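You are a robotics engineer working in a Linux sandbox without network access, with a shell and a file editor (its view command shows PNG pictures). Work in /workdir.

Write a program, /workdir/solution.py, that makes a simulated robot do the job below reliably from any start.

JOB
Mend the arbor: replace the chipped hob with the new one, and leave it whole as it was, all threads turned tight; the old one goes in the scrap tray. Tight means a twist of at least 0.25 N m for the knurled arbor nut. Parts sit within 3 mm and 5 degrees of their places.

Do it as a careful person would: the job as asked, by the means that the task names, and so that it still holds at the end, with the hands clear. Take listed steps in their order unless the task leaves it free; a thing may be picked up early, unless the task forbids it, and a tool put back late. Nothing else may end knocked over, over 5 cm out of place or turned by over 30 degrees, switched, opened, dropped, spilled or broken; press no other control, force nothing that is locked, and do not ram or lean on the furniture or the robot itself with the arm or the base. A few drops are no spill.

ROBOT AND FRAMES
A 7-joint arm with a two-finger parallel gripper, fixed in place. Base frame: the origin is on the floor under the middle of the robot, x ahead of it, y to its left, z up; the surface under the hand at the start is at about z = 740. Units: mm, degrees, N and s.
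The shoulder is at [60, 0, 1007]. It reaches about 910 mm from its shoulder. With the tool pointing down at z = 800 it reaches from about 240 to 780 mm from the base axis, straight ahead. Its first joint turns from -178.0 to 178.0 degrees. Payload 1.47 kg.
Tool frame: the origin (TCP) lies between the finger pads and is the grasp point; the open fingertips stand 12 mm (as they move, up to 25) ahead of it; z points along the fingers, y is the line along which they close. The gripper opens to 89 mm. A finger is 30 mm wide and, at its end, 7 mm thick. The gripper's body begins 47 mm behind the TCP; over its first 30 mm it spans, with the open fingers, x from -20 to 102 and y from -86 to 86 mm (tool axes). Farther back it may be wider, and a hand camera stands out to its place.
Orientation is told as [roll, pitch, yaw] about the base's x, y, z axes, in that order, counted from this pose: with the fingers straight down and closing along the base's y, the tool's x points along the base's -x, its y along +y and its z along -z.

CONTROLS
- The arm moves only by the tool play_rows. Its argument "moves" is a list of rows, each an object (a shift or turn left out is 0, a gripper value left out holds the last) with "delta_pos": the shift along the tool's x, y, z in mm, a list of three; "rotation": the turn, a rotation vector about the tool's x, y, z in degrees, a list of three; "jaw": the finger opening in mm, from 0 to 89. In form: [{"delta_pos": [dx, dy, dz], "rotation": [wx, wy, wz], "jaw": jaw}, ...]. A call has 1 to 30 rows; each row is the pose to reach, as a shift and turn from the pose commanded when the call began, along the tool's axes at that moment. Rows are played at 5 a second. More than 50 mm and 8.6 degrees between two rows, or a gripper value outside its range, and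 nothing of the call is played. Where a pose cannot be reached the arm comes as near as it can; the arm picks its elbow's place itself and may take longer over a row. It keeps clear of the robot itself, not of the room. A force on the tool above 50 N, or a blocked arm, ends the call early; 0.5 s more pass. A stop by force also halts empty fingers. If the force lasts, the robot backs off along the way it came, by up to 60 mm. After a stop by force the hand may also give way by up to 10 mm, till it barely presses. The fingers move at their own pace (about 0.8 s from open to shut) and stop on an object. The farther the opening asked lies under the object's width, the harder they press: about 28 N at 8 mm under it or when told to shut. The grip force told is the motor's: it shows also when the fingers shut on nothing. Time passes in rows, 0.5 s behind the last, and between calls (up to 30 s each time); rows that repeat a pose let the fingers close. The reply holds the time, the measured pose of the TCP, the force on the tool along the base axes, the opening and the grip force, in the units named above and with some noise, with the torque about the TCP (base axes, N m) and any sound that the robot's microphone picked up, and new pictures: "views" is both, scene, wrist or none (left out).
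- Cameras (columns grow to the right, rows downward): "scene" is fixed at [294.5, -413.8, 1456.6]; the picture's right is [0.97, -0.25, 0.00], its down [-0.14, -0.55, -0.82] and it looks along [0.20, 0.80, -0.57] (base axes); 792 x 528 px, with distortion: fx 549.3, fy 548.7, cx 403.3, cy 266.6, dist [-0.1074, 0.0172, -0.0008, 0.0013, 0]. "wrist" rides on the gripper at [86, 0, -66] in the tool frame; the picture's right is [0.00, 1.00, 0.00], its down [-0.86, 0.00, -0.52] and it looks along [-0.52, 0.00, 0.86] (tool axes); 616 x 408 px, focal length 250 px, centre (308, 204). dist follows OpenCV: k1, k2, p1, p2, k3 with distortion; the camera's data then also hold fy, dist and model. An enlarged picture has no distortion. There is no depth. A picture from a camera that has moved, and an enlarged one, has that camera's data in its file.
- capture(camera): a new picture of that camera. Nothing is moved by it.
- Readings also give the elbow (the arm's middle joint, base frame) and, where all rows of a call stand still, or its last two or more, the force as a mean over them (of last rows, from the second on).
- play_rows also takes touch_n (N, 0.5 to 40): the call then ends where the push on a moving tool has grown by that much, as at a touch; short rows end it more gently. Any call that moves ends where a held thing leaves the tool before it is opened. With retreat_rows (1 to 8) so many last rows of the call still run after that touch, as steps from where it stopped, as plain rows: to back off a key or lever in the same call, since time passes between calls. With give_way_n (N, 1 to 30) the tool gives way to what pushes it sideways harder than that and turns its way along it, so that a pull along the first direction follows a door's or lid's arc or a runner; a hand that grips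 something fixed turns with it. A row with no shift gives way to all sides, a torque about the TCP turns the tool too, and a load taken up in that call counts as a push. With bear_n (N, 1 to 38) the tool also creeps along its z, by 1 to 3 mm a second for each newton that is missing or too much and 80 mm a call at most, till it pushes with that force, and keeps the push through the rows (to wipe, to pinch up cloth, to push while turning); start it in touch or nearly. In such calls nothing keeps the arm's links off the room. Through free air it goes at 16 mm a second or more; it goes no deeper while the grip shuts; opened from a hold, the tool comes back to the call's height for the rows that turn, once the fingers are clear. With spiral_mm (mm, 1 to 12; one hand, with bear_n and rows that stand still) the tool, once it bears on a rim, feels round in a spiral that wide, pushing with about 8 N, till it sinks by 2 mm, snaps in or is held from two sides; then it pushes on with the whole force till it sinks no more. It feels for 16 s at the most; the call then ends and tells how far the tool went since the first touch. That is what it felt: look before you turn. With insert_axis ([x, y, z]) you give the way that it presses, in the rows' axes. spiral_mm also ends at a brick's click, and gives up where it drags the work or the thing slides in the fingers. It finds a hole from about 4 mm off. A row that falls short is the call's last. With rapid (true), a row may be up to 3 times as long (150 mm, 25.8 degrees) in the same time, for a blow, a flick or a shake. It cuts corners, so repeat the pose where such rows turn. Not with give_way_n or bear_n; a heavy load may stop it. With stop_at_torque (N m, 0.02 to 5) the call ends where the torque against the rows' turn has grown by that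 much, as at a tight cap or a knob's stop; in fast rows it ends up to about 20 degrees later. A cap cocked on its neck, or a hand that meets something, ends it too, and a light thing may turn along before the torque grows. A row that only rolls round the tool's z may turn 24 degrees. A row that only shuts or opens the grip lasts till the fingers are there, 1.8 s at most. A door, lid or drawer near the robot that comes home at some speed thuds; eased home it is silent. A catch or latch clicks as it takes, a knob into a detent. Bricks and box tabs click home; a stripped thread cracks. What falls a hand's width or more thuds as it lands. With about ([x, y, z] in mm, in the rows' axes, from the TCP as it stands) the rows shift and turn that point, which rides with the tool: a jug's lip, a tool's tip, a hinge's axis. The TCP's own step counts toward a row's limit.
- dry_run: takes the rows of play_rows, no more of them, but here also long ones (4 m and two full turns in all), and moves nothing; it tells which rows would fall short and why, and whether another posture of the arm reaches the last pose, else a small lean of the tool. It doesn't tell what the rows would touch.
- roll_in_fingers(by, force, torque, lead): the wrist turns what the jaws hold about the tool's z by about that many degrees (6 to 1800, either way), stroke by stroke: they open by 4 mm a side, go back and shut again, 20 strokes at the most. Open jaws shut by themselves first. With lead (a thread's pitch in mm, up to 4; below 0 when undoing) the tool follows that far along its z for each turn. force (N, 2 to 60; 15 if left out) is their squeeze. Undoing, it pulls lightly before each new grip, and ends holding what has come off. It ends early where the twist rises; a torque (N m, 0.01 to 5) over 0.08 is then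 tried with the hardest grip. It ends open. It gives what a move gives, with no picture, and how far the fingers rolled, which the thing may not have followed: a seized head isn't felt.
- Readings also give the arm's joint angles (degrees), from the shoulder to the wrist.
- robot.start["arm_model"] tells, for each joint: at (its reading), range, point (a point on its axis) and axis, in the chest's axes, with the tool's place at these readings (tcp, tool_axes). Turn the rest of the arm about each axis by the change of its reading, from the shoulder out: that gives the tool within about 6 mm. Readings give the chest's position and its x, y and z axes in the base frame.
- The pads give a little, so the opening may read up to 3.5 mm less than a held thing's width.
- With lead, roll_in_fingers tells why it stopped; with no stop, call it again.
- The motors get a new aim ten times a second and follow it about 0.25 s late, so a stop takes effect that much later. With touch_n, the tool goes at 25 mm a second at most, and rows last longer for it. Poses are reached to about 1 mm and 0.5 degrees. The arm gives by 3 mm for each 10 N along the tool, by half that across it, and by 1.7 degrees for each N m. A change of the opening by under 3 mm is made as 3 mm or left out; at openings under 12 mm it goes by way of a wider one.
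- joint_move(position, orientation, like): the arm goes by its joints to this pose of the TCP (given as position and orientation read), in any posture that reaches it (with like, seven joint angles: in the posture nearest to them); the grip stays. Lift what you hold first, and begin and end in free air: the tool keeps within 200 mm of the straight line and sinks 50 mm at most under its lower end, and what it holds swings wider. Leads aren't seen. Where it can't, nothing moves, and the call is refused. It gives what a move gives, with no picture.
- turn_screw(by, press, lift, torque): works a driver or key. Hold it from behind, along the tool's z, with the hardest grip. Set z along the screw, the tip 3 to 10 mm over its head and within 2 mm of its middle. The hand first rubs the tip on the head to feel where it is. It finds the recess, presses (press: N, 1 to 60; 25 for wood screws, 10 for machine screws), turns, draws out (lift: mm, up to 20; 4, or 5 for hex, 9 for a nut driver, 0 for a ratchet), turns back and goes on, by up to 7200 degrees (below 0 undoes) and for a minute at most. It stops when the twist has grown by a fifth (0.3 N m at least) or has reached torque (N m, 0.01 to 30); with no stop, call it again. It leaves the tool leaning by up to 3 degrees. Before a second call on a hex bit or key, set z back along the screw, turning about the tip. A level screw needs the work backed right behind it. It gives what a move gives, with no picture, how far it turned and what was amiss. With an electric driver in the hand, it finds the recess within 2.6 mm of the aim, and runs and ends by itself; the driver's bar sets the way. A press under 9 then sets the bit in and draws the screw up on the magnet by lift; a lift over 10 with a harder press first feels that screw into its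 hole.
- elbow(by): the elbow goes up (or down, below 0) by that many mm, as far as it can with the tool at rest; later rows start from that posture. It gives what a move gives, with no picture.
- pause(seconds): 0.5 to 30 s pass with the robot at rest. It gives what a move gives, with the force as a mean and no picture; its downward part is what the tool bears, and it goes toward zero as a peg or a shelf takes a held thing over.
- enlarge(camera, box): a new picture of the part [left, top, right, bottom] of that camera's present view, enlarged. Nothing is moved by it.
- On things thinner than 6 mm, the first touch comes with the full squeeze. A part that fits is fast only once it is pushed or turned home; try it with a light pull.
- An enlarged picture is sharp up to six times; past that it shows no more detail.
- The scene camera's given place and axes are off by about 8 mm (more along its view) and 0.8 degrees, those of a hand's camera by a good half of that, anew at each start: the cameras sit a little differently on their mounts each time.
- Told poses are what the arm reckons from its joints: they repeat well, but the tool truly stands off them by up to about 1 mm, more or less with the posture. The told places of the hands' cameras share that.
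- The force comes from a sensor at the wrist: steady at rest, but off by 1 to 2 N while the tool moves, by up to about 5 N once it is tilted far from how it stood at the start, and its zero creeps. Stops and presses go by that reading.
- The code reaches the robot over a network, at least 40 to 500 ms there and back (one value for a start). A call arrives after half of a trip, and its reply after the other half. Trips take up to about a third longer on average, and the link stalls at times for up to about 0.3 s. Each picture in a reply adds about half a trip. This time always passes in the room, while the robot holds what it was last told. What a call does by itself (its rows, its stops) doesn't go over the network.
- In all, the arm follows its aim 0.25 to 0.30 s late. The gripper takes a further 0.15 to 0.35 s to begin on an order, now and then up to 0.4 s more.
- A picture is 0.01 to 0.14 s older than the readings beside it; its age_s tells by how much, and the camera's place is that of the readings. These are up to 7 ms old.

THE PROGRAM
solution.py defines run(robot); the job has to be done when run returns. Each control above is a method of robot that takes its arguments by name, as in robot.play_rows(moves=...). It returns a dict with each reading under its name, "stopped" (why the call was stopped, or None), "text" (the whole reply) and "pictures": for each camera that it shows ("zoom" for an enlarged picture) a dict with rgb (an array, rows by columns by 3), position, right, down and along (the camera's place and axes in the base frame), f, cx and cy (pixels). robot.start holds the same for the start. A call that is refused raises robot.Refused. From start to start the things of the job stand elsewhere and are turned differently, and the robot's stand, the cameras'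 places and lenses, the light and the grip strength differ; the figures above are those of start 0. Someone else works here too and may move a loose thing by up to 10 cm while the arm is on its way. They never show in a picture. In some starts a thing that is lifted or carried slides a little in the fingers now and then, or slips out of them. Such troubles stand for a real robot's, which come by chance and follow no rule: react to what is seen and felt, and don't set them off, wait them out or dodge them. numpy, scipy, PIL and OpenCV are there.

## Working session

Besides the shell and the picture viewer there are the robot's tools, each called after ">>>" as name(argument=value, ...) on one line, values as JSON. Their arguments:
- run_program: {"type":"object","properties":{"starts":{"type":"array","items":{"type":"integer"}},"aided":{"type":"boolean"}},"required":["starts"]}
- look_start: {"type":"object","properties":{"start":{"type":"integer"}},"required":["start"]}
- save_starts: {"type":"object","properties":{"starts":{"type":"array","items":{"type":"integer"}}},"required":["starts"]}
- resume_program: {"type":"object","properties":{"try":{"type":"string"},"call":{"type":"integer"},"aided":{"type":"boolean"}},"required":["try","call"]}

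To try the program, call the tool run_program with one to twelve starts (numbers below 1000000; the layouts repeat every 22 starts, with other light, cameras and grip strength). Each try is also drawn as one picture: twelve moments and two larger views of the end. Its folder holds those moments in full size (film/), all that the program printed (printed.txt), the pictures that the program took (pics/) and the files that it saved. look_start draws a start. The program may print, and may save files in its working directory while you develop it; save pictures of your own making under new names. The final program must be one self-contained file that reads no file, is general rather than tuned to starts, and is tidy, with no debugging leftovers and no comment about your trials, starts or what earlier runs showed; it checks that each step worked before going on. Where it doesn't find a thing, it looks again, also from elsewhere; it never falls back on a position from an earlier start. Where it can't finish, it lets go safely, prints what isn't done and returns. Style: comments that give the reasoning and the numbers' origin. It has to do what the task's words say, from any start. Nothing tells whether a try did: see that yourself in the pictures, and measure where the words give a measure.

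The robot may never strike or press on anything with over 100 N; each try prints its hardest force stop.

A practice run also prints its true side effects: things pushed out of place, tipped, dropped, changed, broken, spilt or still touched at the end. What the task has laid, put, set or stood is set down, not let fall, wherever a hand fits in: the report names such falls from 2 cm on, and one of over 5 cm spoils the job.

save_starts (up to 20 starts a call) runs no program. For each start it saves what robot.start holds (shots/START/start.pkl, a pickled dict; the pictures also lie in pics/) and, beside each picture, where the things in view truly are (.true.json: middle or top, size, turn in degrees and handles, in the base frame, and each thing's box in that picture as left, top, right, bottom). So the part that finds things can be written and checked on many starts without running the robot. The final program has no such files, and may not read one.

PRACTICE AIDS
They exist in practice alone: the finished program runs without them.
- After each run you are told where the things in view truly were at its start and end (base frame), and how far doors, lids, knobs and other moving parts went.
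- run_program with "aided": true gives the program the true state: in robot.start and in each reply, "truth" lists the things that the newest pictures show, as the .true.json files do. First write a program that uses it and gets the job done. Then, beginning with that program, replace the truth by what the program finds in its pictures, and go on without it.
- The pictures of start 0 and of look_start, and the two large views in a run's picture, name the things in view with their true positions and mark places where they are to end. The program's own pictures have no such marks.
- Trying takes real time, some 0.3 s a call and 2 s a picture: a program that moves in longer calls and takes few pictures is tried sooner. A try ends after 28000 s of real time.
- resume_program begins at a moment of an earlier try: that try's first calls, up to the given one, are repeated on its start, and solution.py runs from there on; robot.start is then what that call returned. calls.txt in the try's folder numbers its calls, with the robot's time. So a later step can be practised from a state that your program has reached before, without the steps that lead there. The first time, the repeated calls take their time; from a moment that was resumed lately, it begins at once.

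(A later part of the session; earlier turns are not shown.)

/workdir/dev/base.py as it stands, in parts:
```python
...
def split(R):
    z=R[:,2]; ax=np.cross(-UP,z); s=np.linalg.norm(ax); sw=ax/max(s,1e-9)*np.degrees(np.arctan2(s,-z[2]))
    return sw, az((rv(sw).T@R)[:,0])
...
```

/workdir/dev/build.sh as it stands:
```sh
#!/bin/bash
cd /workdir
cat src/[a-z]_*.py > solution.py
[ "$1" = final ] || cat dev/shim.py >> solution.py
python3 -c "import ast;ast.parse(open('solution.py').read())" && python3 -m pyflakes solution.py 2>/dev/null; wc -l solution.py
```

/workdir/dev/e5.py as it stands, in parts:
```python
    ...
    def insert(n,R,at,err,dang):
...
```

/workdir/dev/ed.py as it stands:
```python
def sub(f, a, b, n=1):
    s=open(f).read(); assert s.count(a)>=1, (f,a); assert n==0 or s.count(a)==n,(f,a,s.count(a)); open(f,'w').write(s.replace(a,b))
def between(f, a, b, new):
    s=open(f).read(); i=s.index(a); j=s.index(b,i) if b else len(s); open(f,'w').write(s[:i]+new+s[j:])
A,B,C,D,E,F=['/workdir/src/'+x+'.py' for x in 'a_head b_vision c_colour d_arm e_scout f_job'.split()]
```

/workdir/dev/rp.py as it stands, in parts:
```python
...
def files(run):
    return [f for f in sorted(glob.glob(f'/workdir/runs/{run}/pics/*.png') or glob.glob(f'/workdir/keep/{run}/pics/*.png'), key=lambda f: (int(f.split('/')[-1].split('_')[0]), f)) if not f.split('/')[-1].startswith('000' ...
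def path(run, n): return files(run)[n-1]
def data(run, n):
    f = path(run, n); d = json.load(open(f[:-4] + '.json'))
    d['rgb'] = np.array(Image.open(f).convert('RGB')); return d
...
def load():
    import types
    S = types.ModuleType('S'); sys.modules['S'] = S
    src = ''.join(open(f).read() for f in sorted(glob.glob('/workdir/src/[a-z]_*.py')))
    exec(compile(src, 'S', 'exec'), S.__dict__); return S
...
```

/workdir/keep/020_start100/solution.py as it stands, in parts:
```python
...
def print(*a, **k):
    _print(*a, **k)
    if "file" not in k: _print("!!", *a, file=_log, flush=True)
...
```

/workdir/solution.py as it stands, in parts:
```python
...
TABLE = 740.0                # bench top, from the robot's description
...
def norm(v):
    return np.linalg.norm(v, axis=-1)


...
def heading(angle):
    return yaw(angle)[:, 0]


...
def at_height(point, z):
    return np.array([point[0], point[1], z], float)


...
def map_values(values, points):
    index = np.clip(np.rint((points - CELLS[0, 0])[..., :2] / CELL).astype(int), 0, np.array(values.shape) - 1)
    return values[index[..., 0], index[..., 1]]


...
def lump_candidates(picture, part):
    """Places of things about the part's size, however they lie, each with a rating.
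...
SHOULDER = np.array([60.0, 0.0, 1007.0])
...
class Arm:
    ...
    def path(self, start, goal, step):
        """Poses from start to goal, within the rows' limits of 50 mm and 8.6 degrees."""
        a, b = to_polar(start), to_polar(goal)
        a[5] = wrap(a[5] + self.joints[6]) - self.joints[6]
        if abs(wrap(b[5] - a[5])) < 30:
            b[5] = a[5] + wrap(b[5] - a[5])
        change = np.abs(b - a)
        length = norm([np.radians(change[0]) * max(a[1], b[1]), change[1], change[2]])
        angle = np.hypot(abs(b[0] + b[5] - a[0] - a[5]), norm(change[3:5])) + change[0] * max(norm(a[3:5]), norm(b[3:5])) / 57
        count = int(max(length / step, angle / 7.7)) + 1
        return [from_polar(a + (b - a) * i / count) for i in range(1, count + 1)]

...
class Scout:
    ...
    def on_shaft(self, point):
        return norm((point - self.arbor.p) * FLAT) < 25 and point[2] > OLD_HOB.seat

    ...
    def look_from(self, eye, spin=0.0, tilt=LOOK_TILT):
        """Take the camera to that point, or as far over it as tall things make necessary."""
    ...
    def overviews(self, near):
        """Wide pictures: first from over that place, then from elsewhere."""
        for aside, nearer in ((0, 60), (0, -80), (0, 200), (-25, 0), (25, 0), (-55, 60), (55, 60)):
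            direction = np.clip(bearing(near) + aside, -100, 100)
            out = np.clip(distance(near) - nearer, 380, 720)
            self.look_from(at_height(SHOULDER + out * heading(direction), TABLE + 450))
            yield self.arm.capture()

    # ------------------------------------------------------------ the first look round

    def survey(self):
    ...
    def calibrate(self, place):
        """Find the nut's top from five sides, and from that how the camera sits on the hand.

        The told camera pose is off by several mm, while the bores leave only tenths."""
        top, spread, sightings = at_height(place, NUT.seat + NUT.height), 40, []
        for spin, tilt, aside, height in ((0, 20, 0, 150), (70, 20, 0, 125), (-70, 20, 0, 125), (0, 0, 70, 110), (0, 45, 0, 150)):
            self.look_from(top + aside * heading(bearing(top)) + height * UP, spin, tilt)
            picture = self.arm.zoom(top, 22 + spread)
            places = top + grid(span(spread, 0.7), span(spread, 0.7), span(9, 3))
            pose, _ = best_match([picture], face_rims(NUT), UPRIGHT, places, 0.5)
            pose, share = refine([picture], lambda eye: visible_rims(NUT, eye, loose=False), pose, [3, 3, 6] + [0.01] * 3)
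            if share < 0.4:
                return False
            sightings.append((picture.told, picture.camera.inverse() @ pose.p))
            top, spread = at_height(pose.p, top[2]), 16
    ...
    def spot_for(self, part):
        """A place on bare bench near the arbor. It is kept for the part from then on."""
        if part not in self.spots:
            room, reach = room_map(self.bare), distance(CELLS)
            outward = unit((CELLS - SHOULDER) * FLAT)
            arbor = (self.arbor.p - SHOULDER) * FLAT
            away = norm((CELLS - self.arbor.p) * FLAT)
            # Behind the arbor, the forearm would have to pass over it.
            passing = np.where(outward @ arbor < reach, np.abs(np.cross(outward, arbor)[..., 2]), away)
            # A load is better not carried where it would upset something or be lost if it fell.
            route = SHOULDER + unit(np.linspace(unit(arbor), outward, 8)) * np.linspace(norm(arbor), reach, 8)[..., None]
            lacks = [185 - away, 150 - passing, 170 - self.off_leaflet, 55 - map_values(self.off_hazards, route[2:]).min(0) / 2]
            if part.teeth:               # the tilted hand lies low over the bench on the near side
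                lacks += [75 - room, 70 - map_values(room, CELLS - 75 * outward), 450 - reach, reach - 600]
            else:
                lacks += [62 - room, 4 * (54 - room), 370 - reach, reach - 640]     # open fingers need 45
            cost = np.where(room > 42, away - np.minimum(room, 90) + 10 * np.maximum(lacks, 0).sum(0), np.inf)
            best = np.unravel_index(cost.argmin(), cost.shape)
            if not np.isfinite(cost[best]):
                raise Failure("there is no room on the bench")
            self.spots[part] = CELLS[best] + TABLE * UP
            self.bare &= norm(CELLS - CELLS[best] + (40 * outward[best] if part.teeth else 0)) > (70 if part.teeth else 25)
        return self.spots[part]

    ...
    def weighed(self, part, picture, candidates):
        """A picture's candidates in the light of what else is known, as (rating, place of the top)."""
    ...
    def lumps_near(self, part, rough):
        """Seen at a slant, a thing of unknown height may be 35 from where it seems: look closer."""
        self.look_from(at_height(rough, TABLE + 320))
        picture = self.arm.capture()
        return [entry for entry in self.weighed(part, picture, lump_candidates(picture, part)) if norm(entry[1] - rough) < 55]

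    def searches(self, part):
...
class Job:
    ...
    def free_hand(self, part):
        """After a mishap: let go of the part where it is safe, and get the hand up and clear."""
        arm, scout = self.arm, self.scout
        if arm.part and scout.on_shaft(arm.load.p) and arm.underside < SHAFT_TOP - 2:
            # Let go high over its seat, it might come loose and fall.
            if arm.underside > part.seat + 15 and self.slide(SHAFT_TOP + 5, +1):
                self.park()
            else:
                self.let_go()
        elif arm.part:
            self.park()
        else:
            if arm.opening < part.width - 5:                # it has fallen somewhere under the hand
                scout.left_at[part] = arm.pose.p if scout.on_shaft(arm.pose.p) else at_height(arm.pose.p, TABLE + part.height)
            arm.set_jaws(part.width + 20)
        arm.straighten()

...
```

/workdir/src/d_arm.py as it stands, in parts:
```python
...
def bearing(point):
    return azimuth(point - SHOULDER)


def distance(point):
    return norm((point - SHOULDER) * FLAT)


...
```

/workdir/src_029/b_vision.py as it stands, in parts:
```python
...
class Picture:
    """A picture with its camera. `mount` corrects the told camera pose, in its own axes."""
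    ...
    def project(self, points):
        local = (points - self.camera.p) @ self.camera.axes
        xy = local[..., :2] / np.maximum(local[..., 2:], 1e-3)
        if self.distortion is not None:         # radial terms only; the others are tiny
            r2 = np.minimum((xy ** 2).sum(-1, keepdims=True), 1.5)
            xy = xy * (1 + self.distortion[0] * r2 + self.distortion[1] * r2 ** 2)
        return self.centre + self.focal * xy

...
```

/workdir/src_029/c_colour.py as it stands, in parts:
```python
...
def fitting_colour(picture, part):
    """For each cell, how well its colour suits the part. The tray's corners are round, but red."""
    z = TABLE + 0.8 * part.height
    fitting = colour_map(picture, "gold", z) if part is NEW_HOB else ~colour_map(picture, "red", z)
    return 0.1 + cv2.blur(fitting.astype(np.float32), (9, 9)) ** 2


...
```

```bash
cd /workdir/dev; python3 - <<'E'
from ed import *
sub(D,'''        angle = np.hypot(abs(b[0] + b[5] - a[0] - a[5]), norm(change[3:5])) + change[0] * max(norm(a[3:5]), norm(b[3:5])) / 57
''','''        swing = np.radians(max(norm(a[3:5]), norm(b[3:5])))
        angle = np.hypot(abs(b[0] + b[5] - a[0] - a[5]), norm(change[3:5])) + change[0] * swing
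''')
sub(E,'''        for spin, tilt, aside, height in ((0, 20, 0, 150), (70, 20, 0, 125), (-70, 20, 0, 125), (0, 0, 70, 110), (0, 45, 0, 150)):
''','''        views = (0, 20, 0, 150), (70, 20, 0, 125), (-70, 20, 0, 125), (0, 0, 70, 110), (0, 45, 0, 150)
        for spin, tilt, aside, height in views:
''')
sub(E,'''            lacks = [185 - away, 150 - passing, 170 - self.off_leaflet, 55 - map_values(self.off_hazards, route[2:]).min(0) / 2]
''','''            berth = map_values(self.off_hazards, route[2:]).min(0)
            lacks = [185 - away, 150 - passing, 170 - self.off_leaflet, (110 - berth) / 2]
''')
sub(E,'''        return [entry for entry in self.weighed(part, picture, lump_candidates(picture, part)) if norm(entry[1] - rough) < 55]
''','''        lumps = self.weighed(part, picture, lump_candidates(picture, part))
        return [(rating, place) for rating, place in lumps if norm(place - rough) < 55]
''')
sub(F,'''                scout.left_at[part] = arm.pose.p if scout.on_shaft(arm.pose.p) else at_height(arm.pose.p, TABLE + part.height)
''','''                here = arm.pose.p
                scout.left_at[part] = here if scout.on_shaft(here) else at_height(here, TABLE + part.height)
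''')
E
cd ..; dev/build.sh final; python3 -c "import solution; print(solution.run)"; tail -16 solution.py; md5sum solution.py; cp -r src src_031
```

```text
1692 solution.py
<function run at 0x7f2b45800e00>
        self.arm.measure_load()
        self.set_down(staged(scout.clear_spot_for(part)))


def run(robot):
    job = Job(robot)
    try:
        job.mend()
        print(f"The new hob is on, the nut is tightened to {job.tightened:.2f} N m, and the old hob is in the scrap tray.")
    except Exception as trouble:         # whatever it is, no part may be left hanging in the fingers
        print(f"Stopped: {trouble}.")
        print("Not done:", ", ".join(f"{step.__name__} the {part.name}" for step, part in job.steps) or "clear the hand")
        try:
            job.free_hand(job.steps[0][1] if job.steps else NUT)
        except (Failure, robot.Refused) as trouble:
            print(f"The hand could not be cleared: {trouble}.")
757f0fb6836ca7645fbf3dea19e42262  solution.py
```

>>> run_program(starts=[151,152,153,154,155,156,157,158,159,160,161,162])

```text
start 151: the program ran to its end; ended at 706 s after 451 calls; force stops 0; side effects: none; picture: runs/031_start151/film.png
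truly, at the start (base frame, mm): milling arbor middle [670.0, 122.0, 838.0], turned -117.0 degrees; short spacing ring middle [670.0, 122.0, 812.0], turned 153.0 degrees; hob middle [441.0, 303.0, 763.0], turned -42.0 degrees; long spacing ring middle [670.0, 122.0, 869.0], turned 153.0 degrees; running bush middle [670.0, 122.0, 895.0], turned 153.0 degrees; medium spacing ring middle [670.0, 122.0, 918.0], turned 153.0 degrees; knurled arbor nut middle [670.0, 122.0, 936.0], turned -117.0 degrees; chipped hob middle [670.0, 122.0, 838.0], turned 153.0 degrees; scrap tray top [648.0, -109.0, 744.0], turned -79.0 degrees; urethane spring middle [478.0, -16.0, 770.0], turned -99.0 degrees
truly, at the end (base frame, mm): milling arbor middle [670.0, 122.0, 838.0], turned -117.0 degrees; short spacing ring middle [670.0, 122.0, 812.0], turned 153.0 degrees; hob middle [670.0, 122.0, 838.0], turned 153.0 degrees; long spacing ring middle [670.0, 122.0, 869.0], turned 153.0 degrees; running bush middle [670.0, 122.0, 895.0], turned 152.0 degrees; medium spacing ring middle [670.0, 122.0, 918.0], turned 153.0 degrees; knurled arbor nut middle [670.0, 122.0, 936.0], turned -176.0 degrees; chipped hob middle [646.0, -100.0, 764.0], turned 132.0 degrees; scrap tray top [648.0, -109.0, 744.0], turned -79.0 degrees; urethane spring middle [478.0, -16.0, 770.0], turned -99.0 degrees; scrap tray middle [648.0, -109.0, 755.0], turned -79.0 degrees; arbor parts board middle [608.0, 405.0, 746.0], turned -101.0 degrees
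The new hob is on, the nut is tightened to 0.47 N m, and the old hob is in the scrap tray.

start 152: the program ran to its end; ended at 708 s after 470 calls; force stops 0; side effects: none; picture: runs/031_start152/film.png
truly, at the start (base frame, mm): milling arbor middle [565.0, 459.0, 838.0], turned -39.0 degrees; short spacing ring middle [565.0, 459.0, 812.0], turned -129.0 degrees; hob middle [238.0, 517.0, 772.0], turned 51.0 degrees; long spacing ring middle [565.0, 459.0, 869.0], turned -129.0 degrees; running bush middle [565.0, 459.0, 895.0], turned -129.0 degrees; medium spacing ring middle [565.0, 459.0, 918.0], turned -129.0 degrees; knurled arbor nut middle [565.0, 459.0, 936.0], turned -39.0 degrees; chipped hob middle [565.0, 459.0, 838.0], turned -129.0 degrees; scrap tray top [676.0, 292.0, 744.0], turned -48.0 degrees
truly, at the end (base frame, mm): milling arbor middle [565.0, 459.0, 838.0], turned -39.0 degrees; short spacing ring middle [565.0, 459.0, 812.0], turned -130.0 degrees; hob middle [565.0, 459.0, 838.0], turned -129.0 degrees; long spacing ring middle [565.0, 459.0, 869.0], turned -129.0 degrees; running bush middle [565.0, 459.0, 895.0], turned -130.0 degrees; medium spacing ring middle [565.0, 459.0, 918.0], turned -129.0 degrees; knurled arbor nut middle [565.0, 459.0, 936.0], turned -98.0 degrees; chipped hob middle [674.0, 292.0, 764.0], turned -157.0 degrees; scrap tray top [676.0, 292.0, 744.0], turned -48.0 degrees; urethane spring middle [507.0, 243.0, 770.0], turned -59.0 degrees; scrap tray middle [676.0, 292.0, 755.0], turned -48.0 degrees
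medium ring: the fingers missed it; looking again
The new hob is on, the nut is tightened to 0.43 N m, and the old hob is in the scrap tray.

start 153: the program ran to its end; ended at 787 s after 474 calls; force stops 0; side effects: none; picture: runs/031_start153/film.png
truly, at the start (base frame, mm): milling arbor middle [344.0, 451.0, 838.0], turned -61.0 degrees; short spacing ring middle [344.0, 451.0, 812.0], turned -151.0 degrees; hob middle [177.0, 590.0, 772.0], turned 69.0 degrees; long spacing ring middle [344.0, 451.0, 869.0], turned -151.0 degrees; running bush middle [344.0, 451.0, 895.0], turned -151.0 degrees; medium spacing ring middle [344.0, 451.0, 918.0], turned -151.0 degrees; knurled arbor nut middle [344.0, 451.0, 936.0], turned -61.0 degrees; chipped hob middle [344.0, 451.0, 838.0], turned -151.0 degrees; scrap tray top [595.0, 412.0, 744.0], turned -53.0 degrees; urethane spring middle [433.0, 313.0, 770.0], turned -52.0 degrees
truly, at the end (base frame, mm): milling arbor middle [344.0, 451.0, 838.0], turned -61.0 degrees; short spacing ring middle [344.0, 451.0, 812.0], turned -151.0 degrees; hob middle [344.0, 451.0, 838.0], turned -151.0 degrees; long spacing ring middle [344.0, 451.0, 869.0], turned -150.0 degrees; running bush middle [344.0, 451.0, 895.0], turned -150.0 degrees; medium spacing ring middle [344.0, 451.0, 918.0], turned -151.0 degrees; knurled arbor nut middle [344.0, 451.0, 936.0], turned -122.0 degrees; chipped hob middle [590.0, 412.0, 764.0], turned -179.0 degrees; scrap tray top [595.0, 412.0, 744.0], turned -53.0 degrees; urethane spring middle [433.0, 313.0, 770.0], turned -52.0 degrees; arbor parts board middle [211.0, 683.0, 746.0], turned -34.0 degrees
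long ring: the fingers missed it; looking again
The new hob is on, the nut is tightened to 0.51 N m, and the old hob is in the scrap tray.

start 154: the program ran to its end; ended at 675 s after 471 calls; force stops 0; side effects: none; picture: runs/031_start154/film.png
truly, at the start (base frame, mm): milling arbor middle [616.0, 318.0, 838.0], turned -99.0 degrees; short spacing ring middle [616.0, 318.0, 812.0], turned 171.0 degrees; hob middle [449.0, 509.0, 772.0], turned -128.0 degrees; long spacing ring middle [616.0, 318.0, 869.0], turned 171.0 degrees; running bush middle [616.0, 318.0, 895.0], turned 171.0 degrees; medium spacing ring middle [616.0, 318.0, 918.0], turned 171.0 degrees; knurled arbor nut middle [616.0, 318.0, 936.0], turned -99.0 degrees; chipped hob middle [616.0, 318.0, 838.0], turned 171.0 degrees; scrap tray top [593.0, 90.0, 744.0], turned -67.0 degrees; urethane spring middle [425.0, 162.0, 770.0], turned -97.0 degrees
truly, at the end (base frame, mm): milling arbor middle [616.0, 318.0, 838.0], turned -99.0 degrees; short spacing ring middle [616.0, 318.0, 812.0], turned 171.0 degrees; hob middle [616.0, 318.0, 838.0], turned 172.0 degrees; long spacing ring middle [616.0, 318.0, 869.0], turned 172.0 degrees; running bush middle [616.0, 318.0, 895.0], turned 171.0 degrees; medium spacing ring middle [616.0, 318.0, 918.0], turned 171.0 degrees; knurled arbor nut middle [616.0, 318.0, 936.0], turned -155.0 degrees; chipped hob middle [595.0, 92.0, 764.0], turned 156.0 degrees; scrap tray top [593.0, 90.0, 744.0], turned -67.0 degrees; urethane spring middle [425.0, 162.0, 770.0], turned -97.0 degrees; scrap tray middle [593.0, 90.0, 755.0], turned -67.0 degrees
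The new hob is on, the nut is tightened to 0.45 N m, and the old hob is in the scrap tray.

start 155: the program ran to its end; ended at 932 s after 634 calls; force stops 0; side effects: none; picture: runs/031_start155/film.png
truly, at the start (base frame, mm): milling arbor middle [617.0, -236.0, 838.0], turned -81.0 degrees; short spacing ring middle [618.0, -236.0, 812.0], turned -171.0 degrees; hob middle [629.0, -46.0, 772.0], turned -33.0 degrees; long spacing ring middle [618.0, -236.0, 869.0], turned -171.0 degrees; running bush middle [617.0, -236.0, 895.0], turned -171.0 degrees; medium spacing ring middle [618.0, -236.0, 918.0], turned -171.0 degrees; knurled arbor nut middle [617.0, -236.0, 936.0], turned -81.0 degrees; chipped hob middle [617.0, -236.0, 838.0], turned -171.0 degrees; scrap tray top [563.0, -451.0, 744.0], turned -104.0 degrees; urethane spring middle [414.0, -342.0, 770.0], turned -110.0 degrees
truly, at the end (base frame, mm): milling arbor middle [617.0, -236.0, 838.0], turned -81.0 degrees; short spacing ring middle [618.0, -236.0, 812.0], turned -171.0 degrees; hob middle [618.0, -236.0, 838.0], turned -170.0 degrees; long spacing ring middle [617.0, -236.0, 869.0], turned -170.0 degrees; running bush middle [617.0, -236.0, 895.0], turned -170.0 degrees; medium spacing ring middle [617.0, -236.0, 918.0], turned -170.0 degrees; knurled arbor nut middle [617.0, -236.0, 936.0], turned -165.0 degrees; chipped hob middle [564.0, -447.0, 764.0], turned 175.0 degrees; scrap tray top [563.0, -451.0, 744.0], turned -104.0 degrees; urethane spring middle [414.0, -342.0, 770.0], turned -110.0 degrees; arbor parts board middle [637.0, 21.0, 746.0], turned -100.0 degrees; scrap tray middle [563.0, -451.0, 755.0], turned -104.0 degrees; arbor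 leaflet middle [883.0, -225.0, 873.0], turned -98.0 degrees
new hob: it slipped out of the fingers; looking again
nut: the fingers missed it; looking again
The new hob is on, the nut is tightened to 0.43 N m, and the old hob is in the scrap tray.

start 156: the program ran to its end; ended at 700 s after 471 calls; force stops 0; side effects: none; picture: runs/031_start156/film.png
truly, at the start (base frame, mm): milling arbor middle [378.0, -574.0, 838.0], turned -140.0 degrees; short spacing ring middle [379.0, -575.0, 812.0], turned 130.0 degrees; hob middle [308.0, -418.0, 760.0], turned -166.0 degrees; long spacing ring middle [379.0, -575.0, 869.0], turned 130.0 degrees; running bush middle [379.0, -575.0, 895.0], turned 130.0 degrees; medium spacing ring middle [379.0, -575.0, 918.0], turned 130.0 degrees; knurled arbor nut middle [378.0, -574.0, 936.0], turned -140.0 degrees; chipped hob middle [378.0, -574.0, 838.0], turned 130.0 degrees; scrap tray top [241.0, -726.0, 744.0], turned -150.0 degrees
truly, at the end (base frame, mm): milling arbor middle [378.0, -574.0, 838.0], turned -140.0 degrees; short spacing ring middle [379.0, -574.0, 812.0], turned 129.0 degrees; hob middle [379.0, -575.0, 838.0], turned 130.0 degrees; long spacing ring middle [379.0, -575.0, 869.0], turned 130.0 degrees; running bush middle [379.0, -575.0, 895.0], turned 129.0 degrees; medium spacing ring middle [379.0, -575.0, 918.0], turned 131.0 degrees; knurled arbor nut middle [378.0, -574.0, 936.0], turned 149.0 degrees; chipped hob middle [244.0, -723.0, 764.0], turned 103.0 degrees; scrap tray top [241.0, -726.0, 744.0], turned -150.0 degrees; urethane spring middle [144.0, -550.0, 770.0], turned -143.0 degrees; arbor parts board middle [534.0, -310.0, 746.0], turned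 -140.0 degrees
The new hob is on, the nut is tightened to 0.55 N m, and the old hob is in the scrap tray.

start 157: the program ran to its end; ended at 787 s after 525 calls; force stops 0; side effects: none; picture: runs/031_start157/film.png
truly, at the start (base frame, mm): milling arbor middle [479.0, 273.0, 838.0], turned -57.0 degrees; short spacing ring middle [479.0, 273.0, 812.0], turned -147.0 degrees; hob middle [700.0, 327.0, 760.0], turned -171.0 degrees; long spacing ring middle [479.0, 273.0, 869.0], turned -147.0 degrees; running bush middle [479.0, 273.0, 895.0], turned -147.0 degrees; medium spacing ring middle [479.0, 273.0, 918.0], turned -147.0 degrees; knurled arbor nut middle [479.0, 273.0, 936.0], turned -57.0 degrees; chipped hob middle [479.0, 273.0, 838.0], turned -147.0 degrees; scrap tray top [631.0, 14.0, 744.0], turned -55.0 degrees
truly, at the end (base frame, mm): milling arbor middle [479.0, 273.0, 838.0], turned -57.0 degrees; short spacing ring middle [479.0, 273.0, 812.0], turned -147.0 degrees; hob middle [479.0, 273.0, 838.0], turned -147.0 degrees; long spacing ring middle [479.0, 273.0, 869.0], turned -148.0 degrees; running bush middle [479.0, 273.0, 895.0], turned -149.0 degrees; medium spacing ring middle [479.0, 273.0, 918.0], turned -145.0 degrees; knurled arbor nut middle [479.0, 273.0, 936.0], turned -111.0 degrees; chipped hob middle [627.0, 23.0, 764.0], turned -174.0 degrees; scrap tray top [631.0, 14.0, 744.0], turned -55.0 degrees; urethane spring middle [490.0, 124.0, 770.0], turned -106.0 degrees
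truly, parts that move: brown postal box left lid wing turns from 90 (shut) to 0 (open) degrees: 0 at the start, 0 to 0 on the way, 0 at the end; brown postal box left side turns from 90 (shut) to 0 (open) degrees: 0 at the start, 0 to 0 on the way, 0 at the end; brown postal box left front ear turns from 90 (shut) to 0 (open) degrees: 0 at the start, 0 to 0 on the way, 0 at the end; brown postal box lid turns from 90 (shut) to 0 (open) degrees: 0 at the start, 0 to 0 on the way, 0 at the end; brown postal box lid flap turns from 90 (shut) to 0 (open) degrees: 0 at the start, 0 to 0 on the way, 0 at the end
medium ring: it slipped out of the fingers; looking again
The new hob is on, the nut is tightened to 0.43 N m, and the old hob is in the scrap tray.

start 158: the program ran to its end; ended at 679 s after 460 calls; force stops 0; side effects: none; picture: runs/031_start158/film.png
truly, at the start (base frame, mm): milling arbor middle [696.0, -94.0, 838.0], turned -135.0 degrees; short spacing ring middle [696.0, -94.0, 812.0], turned 135.0 degrees; hob middle [650.0, 108.0, 772.0], turned 87.0 degrees; long spacing ring middle [696.0, -94.0, 869.0], turned 135.0 degrees; running bush middle [696.0, -94.0, 895.0], turned 135.0 degrees; medium spacing ring middle [696.0, -94.0, 918.0], turned 135.0 degrees; knurled arbor nut middle [696.0, -94.0, 936.0], turned -135.0 degrees; chipped hob middle [696.0, -94.0, 838.0], turned 135.0 degrees; scrap tray top [664.0, -322.0, 744.0], turned -96.0 degrees
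truly, at the end (base frame, mm): milling arbor middle [696.0, -94.0, 838.0], turned -135.0 degrees; short spacing ring middle [696.0, -94.0, 812.0], turned 135.0 degrees; hob middle [696.0, -94.0, 838.0], turned 135.0 degrees; long spacing ring middle [696.0, -94.0, 869.0], turned 135.0 degrees; running bush middle [696.0, -94.0, 895.0], turned 136.0 degrees; medium spacing ring middle [696.0, -94.0, 918.0], turned 134.0 degrees; knurled arbor nut middle [696.0, -94.0, 936.0], turned 176.0 degrees; chipped hob middle [665.0, -317.0, 764.0], turned 114.0 degrees; scrap tray top [664.0, -322.0, 744.0], turned -96.0 degrees; urethane spring middle [522.0, -216.0, 770.0], turned -104.0 degrees; arbor parts board middle [680.0, 163.0, 746.0], turned -100.0 degrees
The new hob is on, the nut is tightened to 0.47 N m, and the old hob is in the scrap tray.

start 159: the program ran to its end; ended at 1428 s after 758 calls; force stops 0; side effects: none; picture: runs/031_start159/film.png
truly, at the start (base frame, mm): milling arbor middle [660.0, -98.0, 838.0], turned -105.0 degrees; short spacing ring middle [660.0, -98.0, 812.0], turned 165.0 degrees; hob middle [729.0, 100.0, 772.0], turned 147.0 degrees; long spacing ring middle [660.0, -98.0, 869.0], turned 165.0 degrees; running bush middle [660.0, -98.0, 895.0], turned 165.0 degrees; medium spacing ring middle [660.0, -98.0, 918.0], turned 165.0 degrees; knurled arbor nut middle [660.0, -98.0, 936.0], turned -105.0 degrees; chipped hob middle [660.0, -98.0, 838.0], turned 165.0 degrees; scrap tray top [780.0, -340.0, 744.0], turned -83.0 degrees
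truly, at the end (base frame, mm): milling arbor middle [660.0, -98.0, 838.0], turned -105.0 degrees; short spacing ring middle [660.0, -98.0, 812.0], turned 165.0 degrees; hob middle [792.0, 12.0, 767.0], turned 44.0 degrees; long spacing ring middle [420.0, -76.0, 751.0], turned 163.0 degrees; running bush middle [477.0, 161.0, 755.0], turned -162.0 degrees; medium spacing ring middle [559.0, 140.0, 748.0], turned -167.0 degrees; knurled arbor nut middle [475.0, -132.0, 750.0], turned -154.0 degrees; chipped hob middle [778.0, -332.0, 764.0], turned 155.0 degrees; scrap tray top [780.0, -340.0, 744.0], turned -83.0 degrees; arbor parts board middle [757.0, 195.0, 746.0], turned -87.0 degrees
bush: it slipped out of the fingers; looking again
new hob: it slipped out of the fingers; looking again
Stopped: the new hob was not found.
Not done: refit the new hob, refit the long ring, refit the bush, refit the medium ring, refit the nut

start 160: the program ran to its end; ended at 666 s after 452 calls; force stops 0; side effects: none; picture: runs/031_start160/film.png
truly, at the start (base frame, mm): milling arbor middle [533.0, 406.0, 838.0], turned -21.0 degrees; short spacing ring middle [533.0, 406.0, 812.0], turned -111.0 degrees; hob middle [234.0, 444.0, 760.0], turned 40.0 degrees; long spacing ring middle [533.0, 406.0, 869.0], turned -111.0 degrees; running bush middle [533.0, 406.0, 895.0], turned -111.0 degrees; medium spacing ring middle [533.0, 406.0, 918.0], turned -111.0 degrees; knurled arbor nut middle [533.0, 406.0, 936.0], turned -21.0 degrees; chipped hob middle [533.0, 406.0, 838.0], turned -111.0 degrees; scrap tray top [669.0, 225.0, 744.0], turned -55.0 degrees; urethane spring middle [480.0, 198.0, 770.0], turned -64.0 degrees
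truly, at the end (base frame, mm): milling arbor middle [533.0, 406.0, 838.0], turned -21.0 degrees; short spacing ring middle [533.0, 406.0, 812.0], turned -111.0 degrees; hob middle [533.0, 406.0, 838.0], turned -112.0 degrees; long spacing ring middle [533.0, 407.0, 869.0], turned -112.0 degrees; running bush middle [533.0, 406.0, 895.0], turned -112.0 degrees; medium spacing ring middle [533.0, 406.0, 918.0], turned -112.0 degrees; knurled arbor nut middle [533.0, 406.0, 936.0], turned -90.0 degrees; chipped hob middle [664.0, 230.0, 764.0], turned -126.0 degrees; scrap tray top [669.0, 225.0, 744.0], turned -55.0 degrees; urethane spring middle [480.0, 198.0, 770.0], turned -64.0 degrees; arbor parts board middle [347.0, 610.0, 746.0], turned -67.0 degrees; scrap tray middle [669.0, 225.0, 755.0], turned -55.0 degrees
The new hob is on, the nut is tightened to 0.42 N m, and the old hob is in the scrap tray.

start 161: the program ran to its end; ended at 910 s after 505 calls; force stops 0; side effects: none; picture: runs/031_start161/film.png
truly, at the start (base frame, mm): milling arbor middle [398.0, 374.0, 838.0], turned -70.0 degrees; short spacing ring middle [398.0, 374.0, 812.0], turned -160.0 degrees; hob middle [366.0, 600.0, 772.0], turned 113.0 degrees; long spacing ring middle [398.0, 374.0, 869.0], turned -160.0 degrees; running bush middle [398.0, 374.0, 895.0], turned -160.0 degrees; medium spacing ring middle [398.0, 374.0, 918.0], turned -160.0 degrees; knurled arbor nut middle [398.0, 374.0, 936.0], turned -70.0 degrees; chipped hob middle [398.0, 374.0, 838.0], turned -160.0 degrees; scrap tray top [681.0, 364.0, 744.0], turned -32.0 degrees
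truly, at the end (base frame, mm): milling arbor middle [398.0, 374.0, 838.0], turned -70.0 degrees; short spacing ring middle [398.0, 374.0, 812.0], turned -160.0 degrees; hob middle [398.0, 374.0, 838.0], turned -159.0 degrees; long spacing ring middle [398.0, 374.0, 869.0], turned -160.0 degrees; running bush middle [398.0, 374.0, 895.0], turned -160.0 degrees; medium spacing ring middle [398.0, 374.0, 918.0], turned -160.0 degrees; knurled arbor nut middle [398.0, 374.0, 936.0], turned -118.0 degrees; chipped hob middle [676.0, 363.0, 764.0], turned 174.0 degrees; scrap tray top [681.0, 364.0, 744.0], turned -32.0 degrees; urethane spring middle [494.0, 252.0, 770.0], turned -58.0 degrees; arbor parts board middle [333.0, 643.0, 746.0], turned -43.0 degrees
long ring: something is in the fingers' way; looking again
The new hob is on, the nut is tightened to 0.45 N m, and the old hob is in the scrap tray.

start 162: the program ran to its end; ended at 803 s after 495 calls; force stops 0; side effects: none; picture: runs/031_start162/film.png
truly, at the start (base frame, mm): milling arbor middle [631.0, 274.0, 838.0], turned -79.0 degrees; short spacing ring middle [631.0, 274.0, 812.0], turned -169.0 degrees; hob middle [488.0, 474.0, 772.0], turned -167.0 degrees; long spacing ring middle [631.0, 274.0, 869.0], turned -169.0 degrees; running bush middle [631.0, 274.0, 895.0], turned -169.0 degrees; medium spacing ring middle [631.0, 274.0, 918.0], turned -169.0 degrees; knurled arbor nut middle [631.0, 274.0, 936.0], turned -79.0 degrees; chipped hob middle [631.0, 274.0, 838.0], turned -169.0 degrees; scrap tray top [652.0, 75.0, 744.0], turned -91.0 degrees; urethane spring middle [475.0, 123.0, 770.0], turned -97.0 degrees
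truly, at the end (base frame, mm): milling arbor middle [631.0, 274.0, 838.0], turned -79.0 degrees; short spacing ring middle [631.0, 274.0, 812.0], turned -170.0 degrees; hob middle [631.0, 274.0, 838.0], turned -169.0 degrees; long spacing ring middle [631.0, 274.0, 869.0], turned -168.0 degrees; running bush middle [631.0, 274.0, 895.0], turned -170.0 degrees; medium spacing ring middle [631.0, 274.0, 918.0], turned -170.0 degrees; knurled arbor nut middle [631.0, 274.0, 936.0], turned -150.0 degrees; chipped hob middle [648.0, 80.0, 764.0], turned -173.0 degrees; scrap tray top [652.0, 75.0, 744.0], turned -91.0 degrees; urethane spring middle [475.0, 123.0, 770.0], turned -97.0 degrees; scrap tray middle [652.0, 75.0, 755.0], turned -91.0 degrees
bush: something is in the fingers' way; looking again
The new hob is on, the nut is tightened to 0.46 N m, and the old hob is in the scrap tray.
```

```bash
cd /workdir; cat > /tmp/k.py <<'E'
import sys,re,json; sys.path.insert(0,'dev')
import rp, numpy as np
S=rp.load(); np.set_printoptions(precision=0,suppress=True)
run='031_start159'; q=np.array([792,12,767.])
for k,f in enumerate(rp.files(run),1):
    if k<45 or 'zoom' not in f: continue
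    p=S.Picture(rp.data(run,k)); u=p.project(q)/p.size
    if (np.abs(u-.5)<.45).all(): print(k,f.split('/')[-1],p.camera.p-q,u*100)
E
python3 /tmp/k.py
```

```text
(no output)
```

```bash
cd /workdir; cat > /tmp/k.py <<'E'
import sys,re,json; sys.path.insert(0,'dev')
import rp, numpy as np
S=rp.load(); np.set_printoptions(precision=0,suppress=True)
run='031_start159'; q=np.array([792,12,767.])
print(len(rp.files(run)))
for k,f in enumerate(rp.files(run),1):
    if k<45 or 'zoom' in f: continue
    p=S.Picture(rp.data(run,k)); u=p.project(q)/p.size
    if (np.abs(u-.5)<.5).all() and p.camera.p[2]>1000: print(k,f.split('/')[-1],p.camera.p-q,u*100,[(a,round(float(b),2)) for a,b in S.lump_candidates(p,S.NEW_HOB) if S.norm(a-q)<50], S.map_values(S.fitting_colour(p,S.NEW_HOB),q))
E
python3 /tmp/k.py
```

```text
261
83 378_wrist.png [-192. -265.  292.] [ 3. 24.] [(array([796.,  20., 772.]), 0.5)] 0.28670937
100 420_wrist.png [-138. -150.  332.] [26. 18.] [(array([788.,  12., 772.]), 0.39)] 0.74395674
102 423_wrist.png [-125.  -71.  331.] [39. 14.] [(array([788.,  12., 772.]), 0.3)] 1.0272977
125 478_wrist.png [ -28. -321.  293.] [10. 59.] [(array([816.,  16., 772.]), 0.08)] 0.76392317
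167 583_wrist.png [ -88. -280.  293.] [ 9. 44.] [(array([792.,  12., 772.]), 0.41)] 0.7049383
190 638_wrist.png [-216. -208.  293.] [8. 7.] [(array([816.,  16., 772.]), 0.36)] 0.20303306
203 674_wrist.png [-180. -284.  294.] [ 2. 30.] [(array([792.,  12., 772.]), 0.52)] 0.24647158
213 696_wrist.png [-176. -244.  293.] [ 7. 23.] [(array([792.,  12., 772.]), 0.46)] 0.30865723
```

View /workdir/runs/031_start159/film.png

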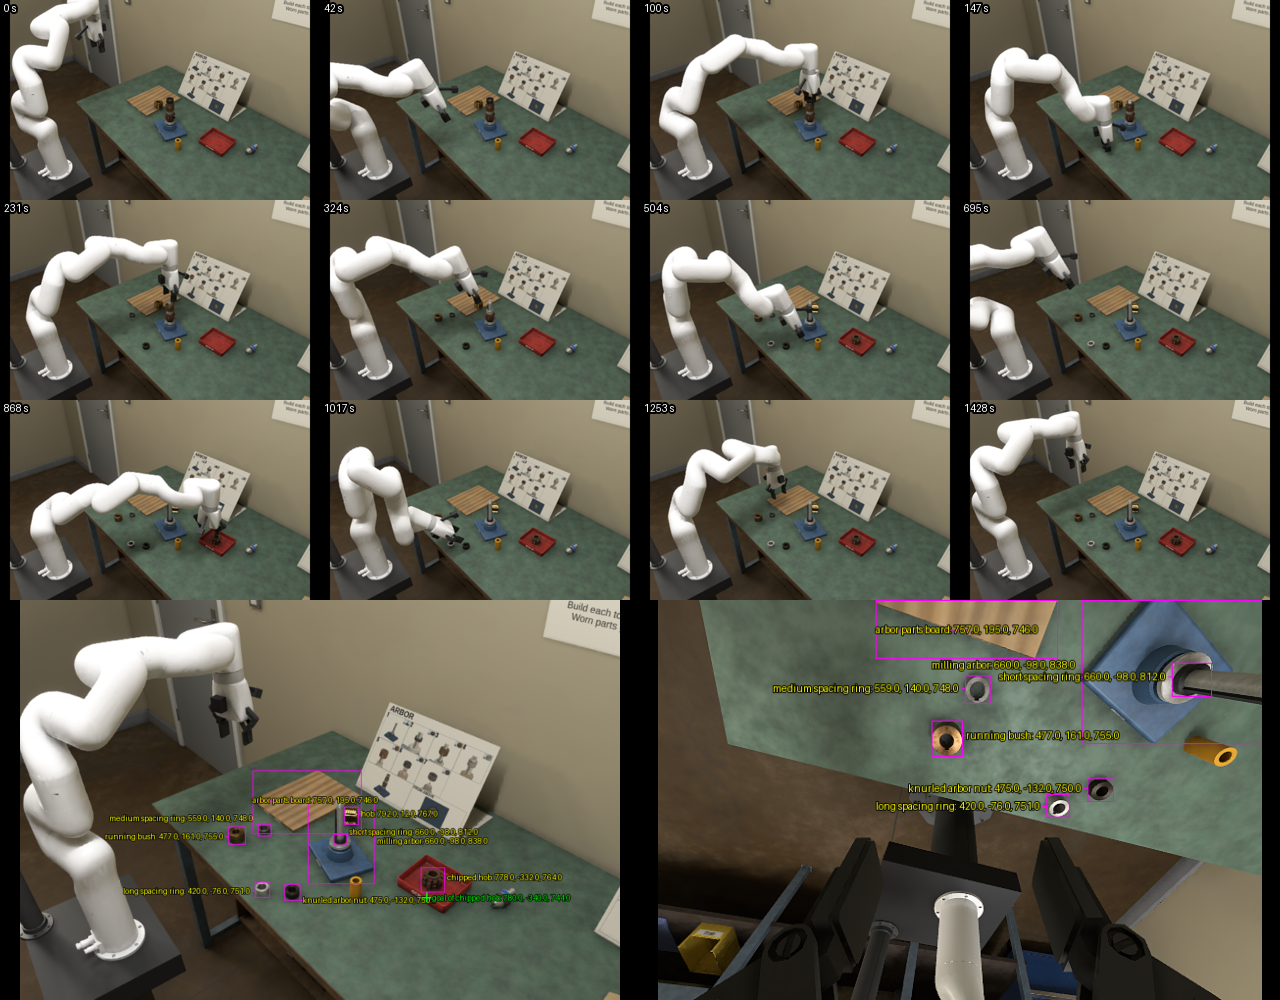

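```bash
cd /workdir; cat > /tmp/k.py <<'E'
import sys,re,json; sys.path.insert(0,'dev')
import rp, numpy as np
S=rp.load(); np.set_printoptions(precision=0,suppress=True)
run='031_start159'; q=np.array([792,12,767.])
for k,f in enumerate(rp.files(run),1):
    if k<40 or 'zoom' in f: continue
    p=S.Picture(rp.data(run,k)); u=p.project(q)/p.size
    if p.camera.p[2]>1150 or k<66: print(k,f.split('/')[-1],p.camera.p,round(S.bearing(p.camera.p)),round(S.distance(p.camera.p)),u*100)
E
python3 /tmp/k.py
```

```text
41 272_wrist.png [ 712. -303. 1190.] -25 719 [20. 47.]
42 274_wrist.png [ 600.  -89. 1189.] -9 547 [36. 10.]
44 279_wrist.png [737.  67. 935.] 6 680 [66. 18.]
46 284_wrist.png [724. 145. 936.] 12 679 [87. 23.]
49 304_wrist.png [442. -14. 936.] -2 382 [  34. -182.]
51 307_wrist.png [437.  66. 935.] 10 383 [  98. -181.]
52 309_wrist.png [ 439.   26. 1190.] 4 380 [ 55. -25.]
54 313_wrist.png [ 565. -248.  935.] -26 562 [-42.  -0.]
56 317_wrist.png [ 594. -174.  936.] -18 562 [-19. -19.]
58 322_wrist.png [488. 120. 935.] 16 445 [ 116. -105.]
60 325_wrist.png [460. 195. 935.] 26 445 [153. -73.]
61 328_wrist.png [ 519.   31. 1191.] 4 460 [54. -8.]
63 333_wrist.png [ 580. -281.  935.] -28 591 [-44.  19.]
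65 336_wrist.png [ 613. -207.  936.] -21 591 [-23.   0.]
103 426_wrist.png [ 440.   26. 1189.] 4 381 [ 55. -26.]
158 567_wrist.png [ 415. -136. 1189.] -21 380 [ 19. -14.]
181 617_wrist.png [ 394.  184. 1190.] 29 381 [89. -8.]
204 677_wrist.png [ 299. -296. 1190.] -51 380 [-8. 27.]
227 738_wrist.png [ 256.  325. 1190.] 59 379 [111.  37.]
```

```bash
cd /workdir/dev; python3 - <<'E'
from ed import *
sub(E,'''        """Wide pictures: first from over that place, then from elsewhere."""
        for aside, nearer in ((0, 60), (0, -80), (0, 200), (-25, 0), (25, 0), (-55, 60), (55, 60)):
            direction = np.clip(bearing(near) + aside, -100, 100)
            out = np.clip(distance(near) - nearer, 380, 720)
            self.look_from(at_height(SHOULDER + out * heading(direction), TABLE + 450))
''','''        """Wide pictures: first from over that place, then from elsewhere.

        One shows the bench from 135 nearer to 225 farther out, so 380 and 680 span the arm's range."""
        there = distance(near)
        views = (0, there - 60), (0, there + 80), (0, 380), (0, 680), (-25, there), (25, there), (-55, 560), (55, 560)
        for aside, out in views:
            direction = np.clip(bearing(near) + aside, -100, 100)
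            self.look_from(at_height(SHOULDER + np.clip(out, 380, 720) * heading(direction), TABLE + 450))
''')
E
cd ..; dev/build.sh final; python3 -c "import solution"; md5sum solution.py; cp -r src src_032
```

```text
1695 solution.py
6f27596febd568778d0e72dcaddc50ab  solution.py
```

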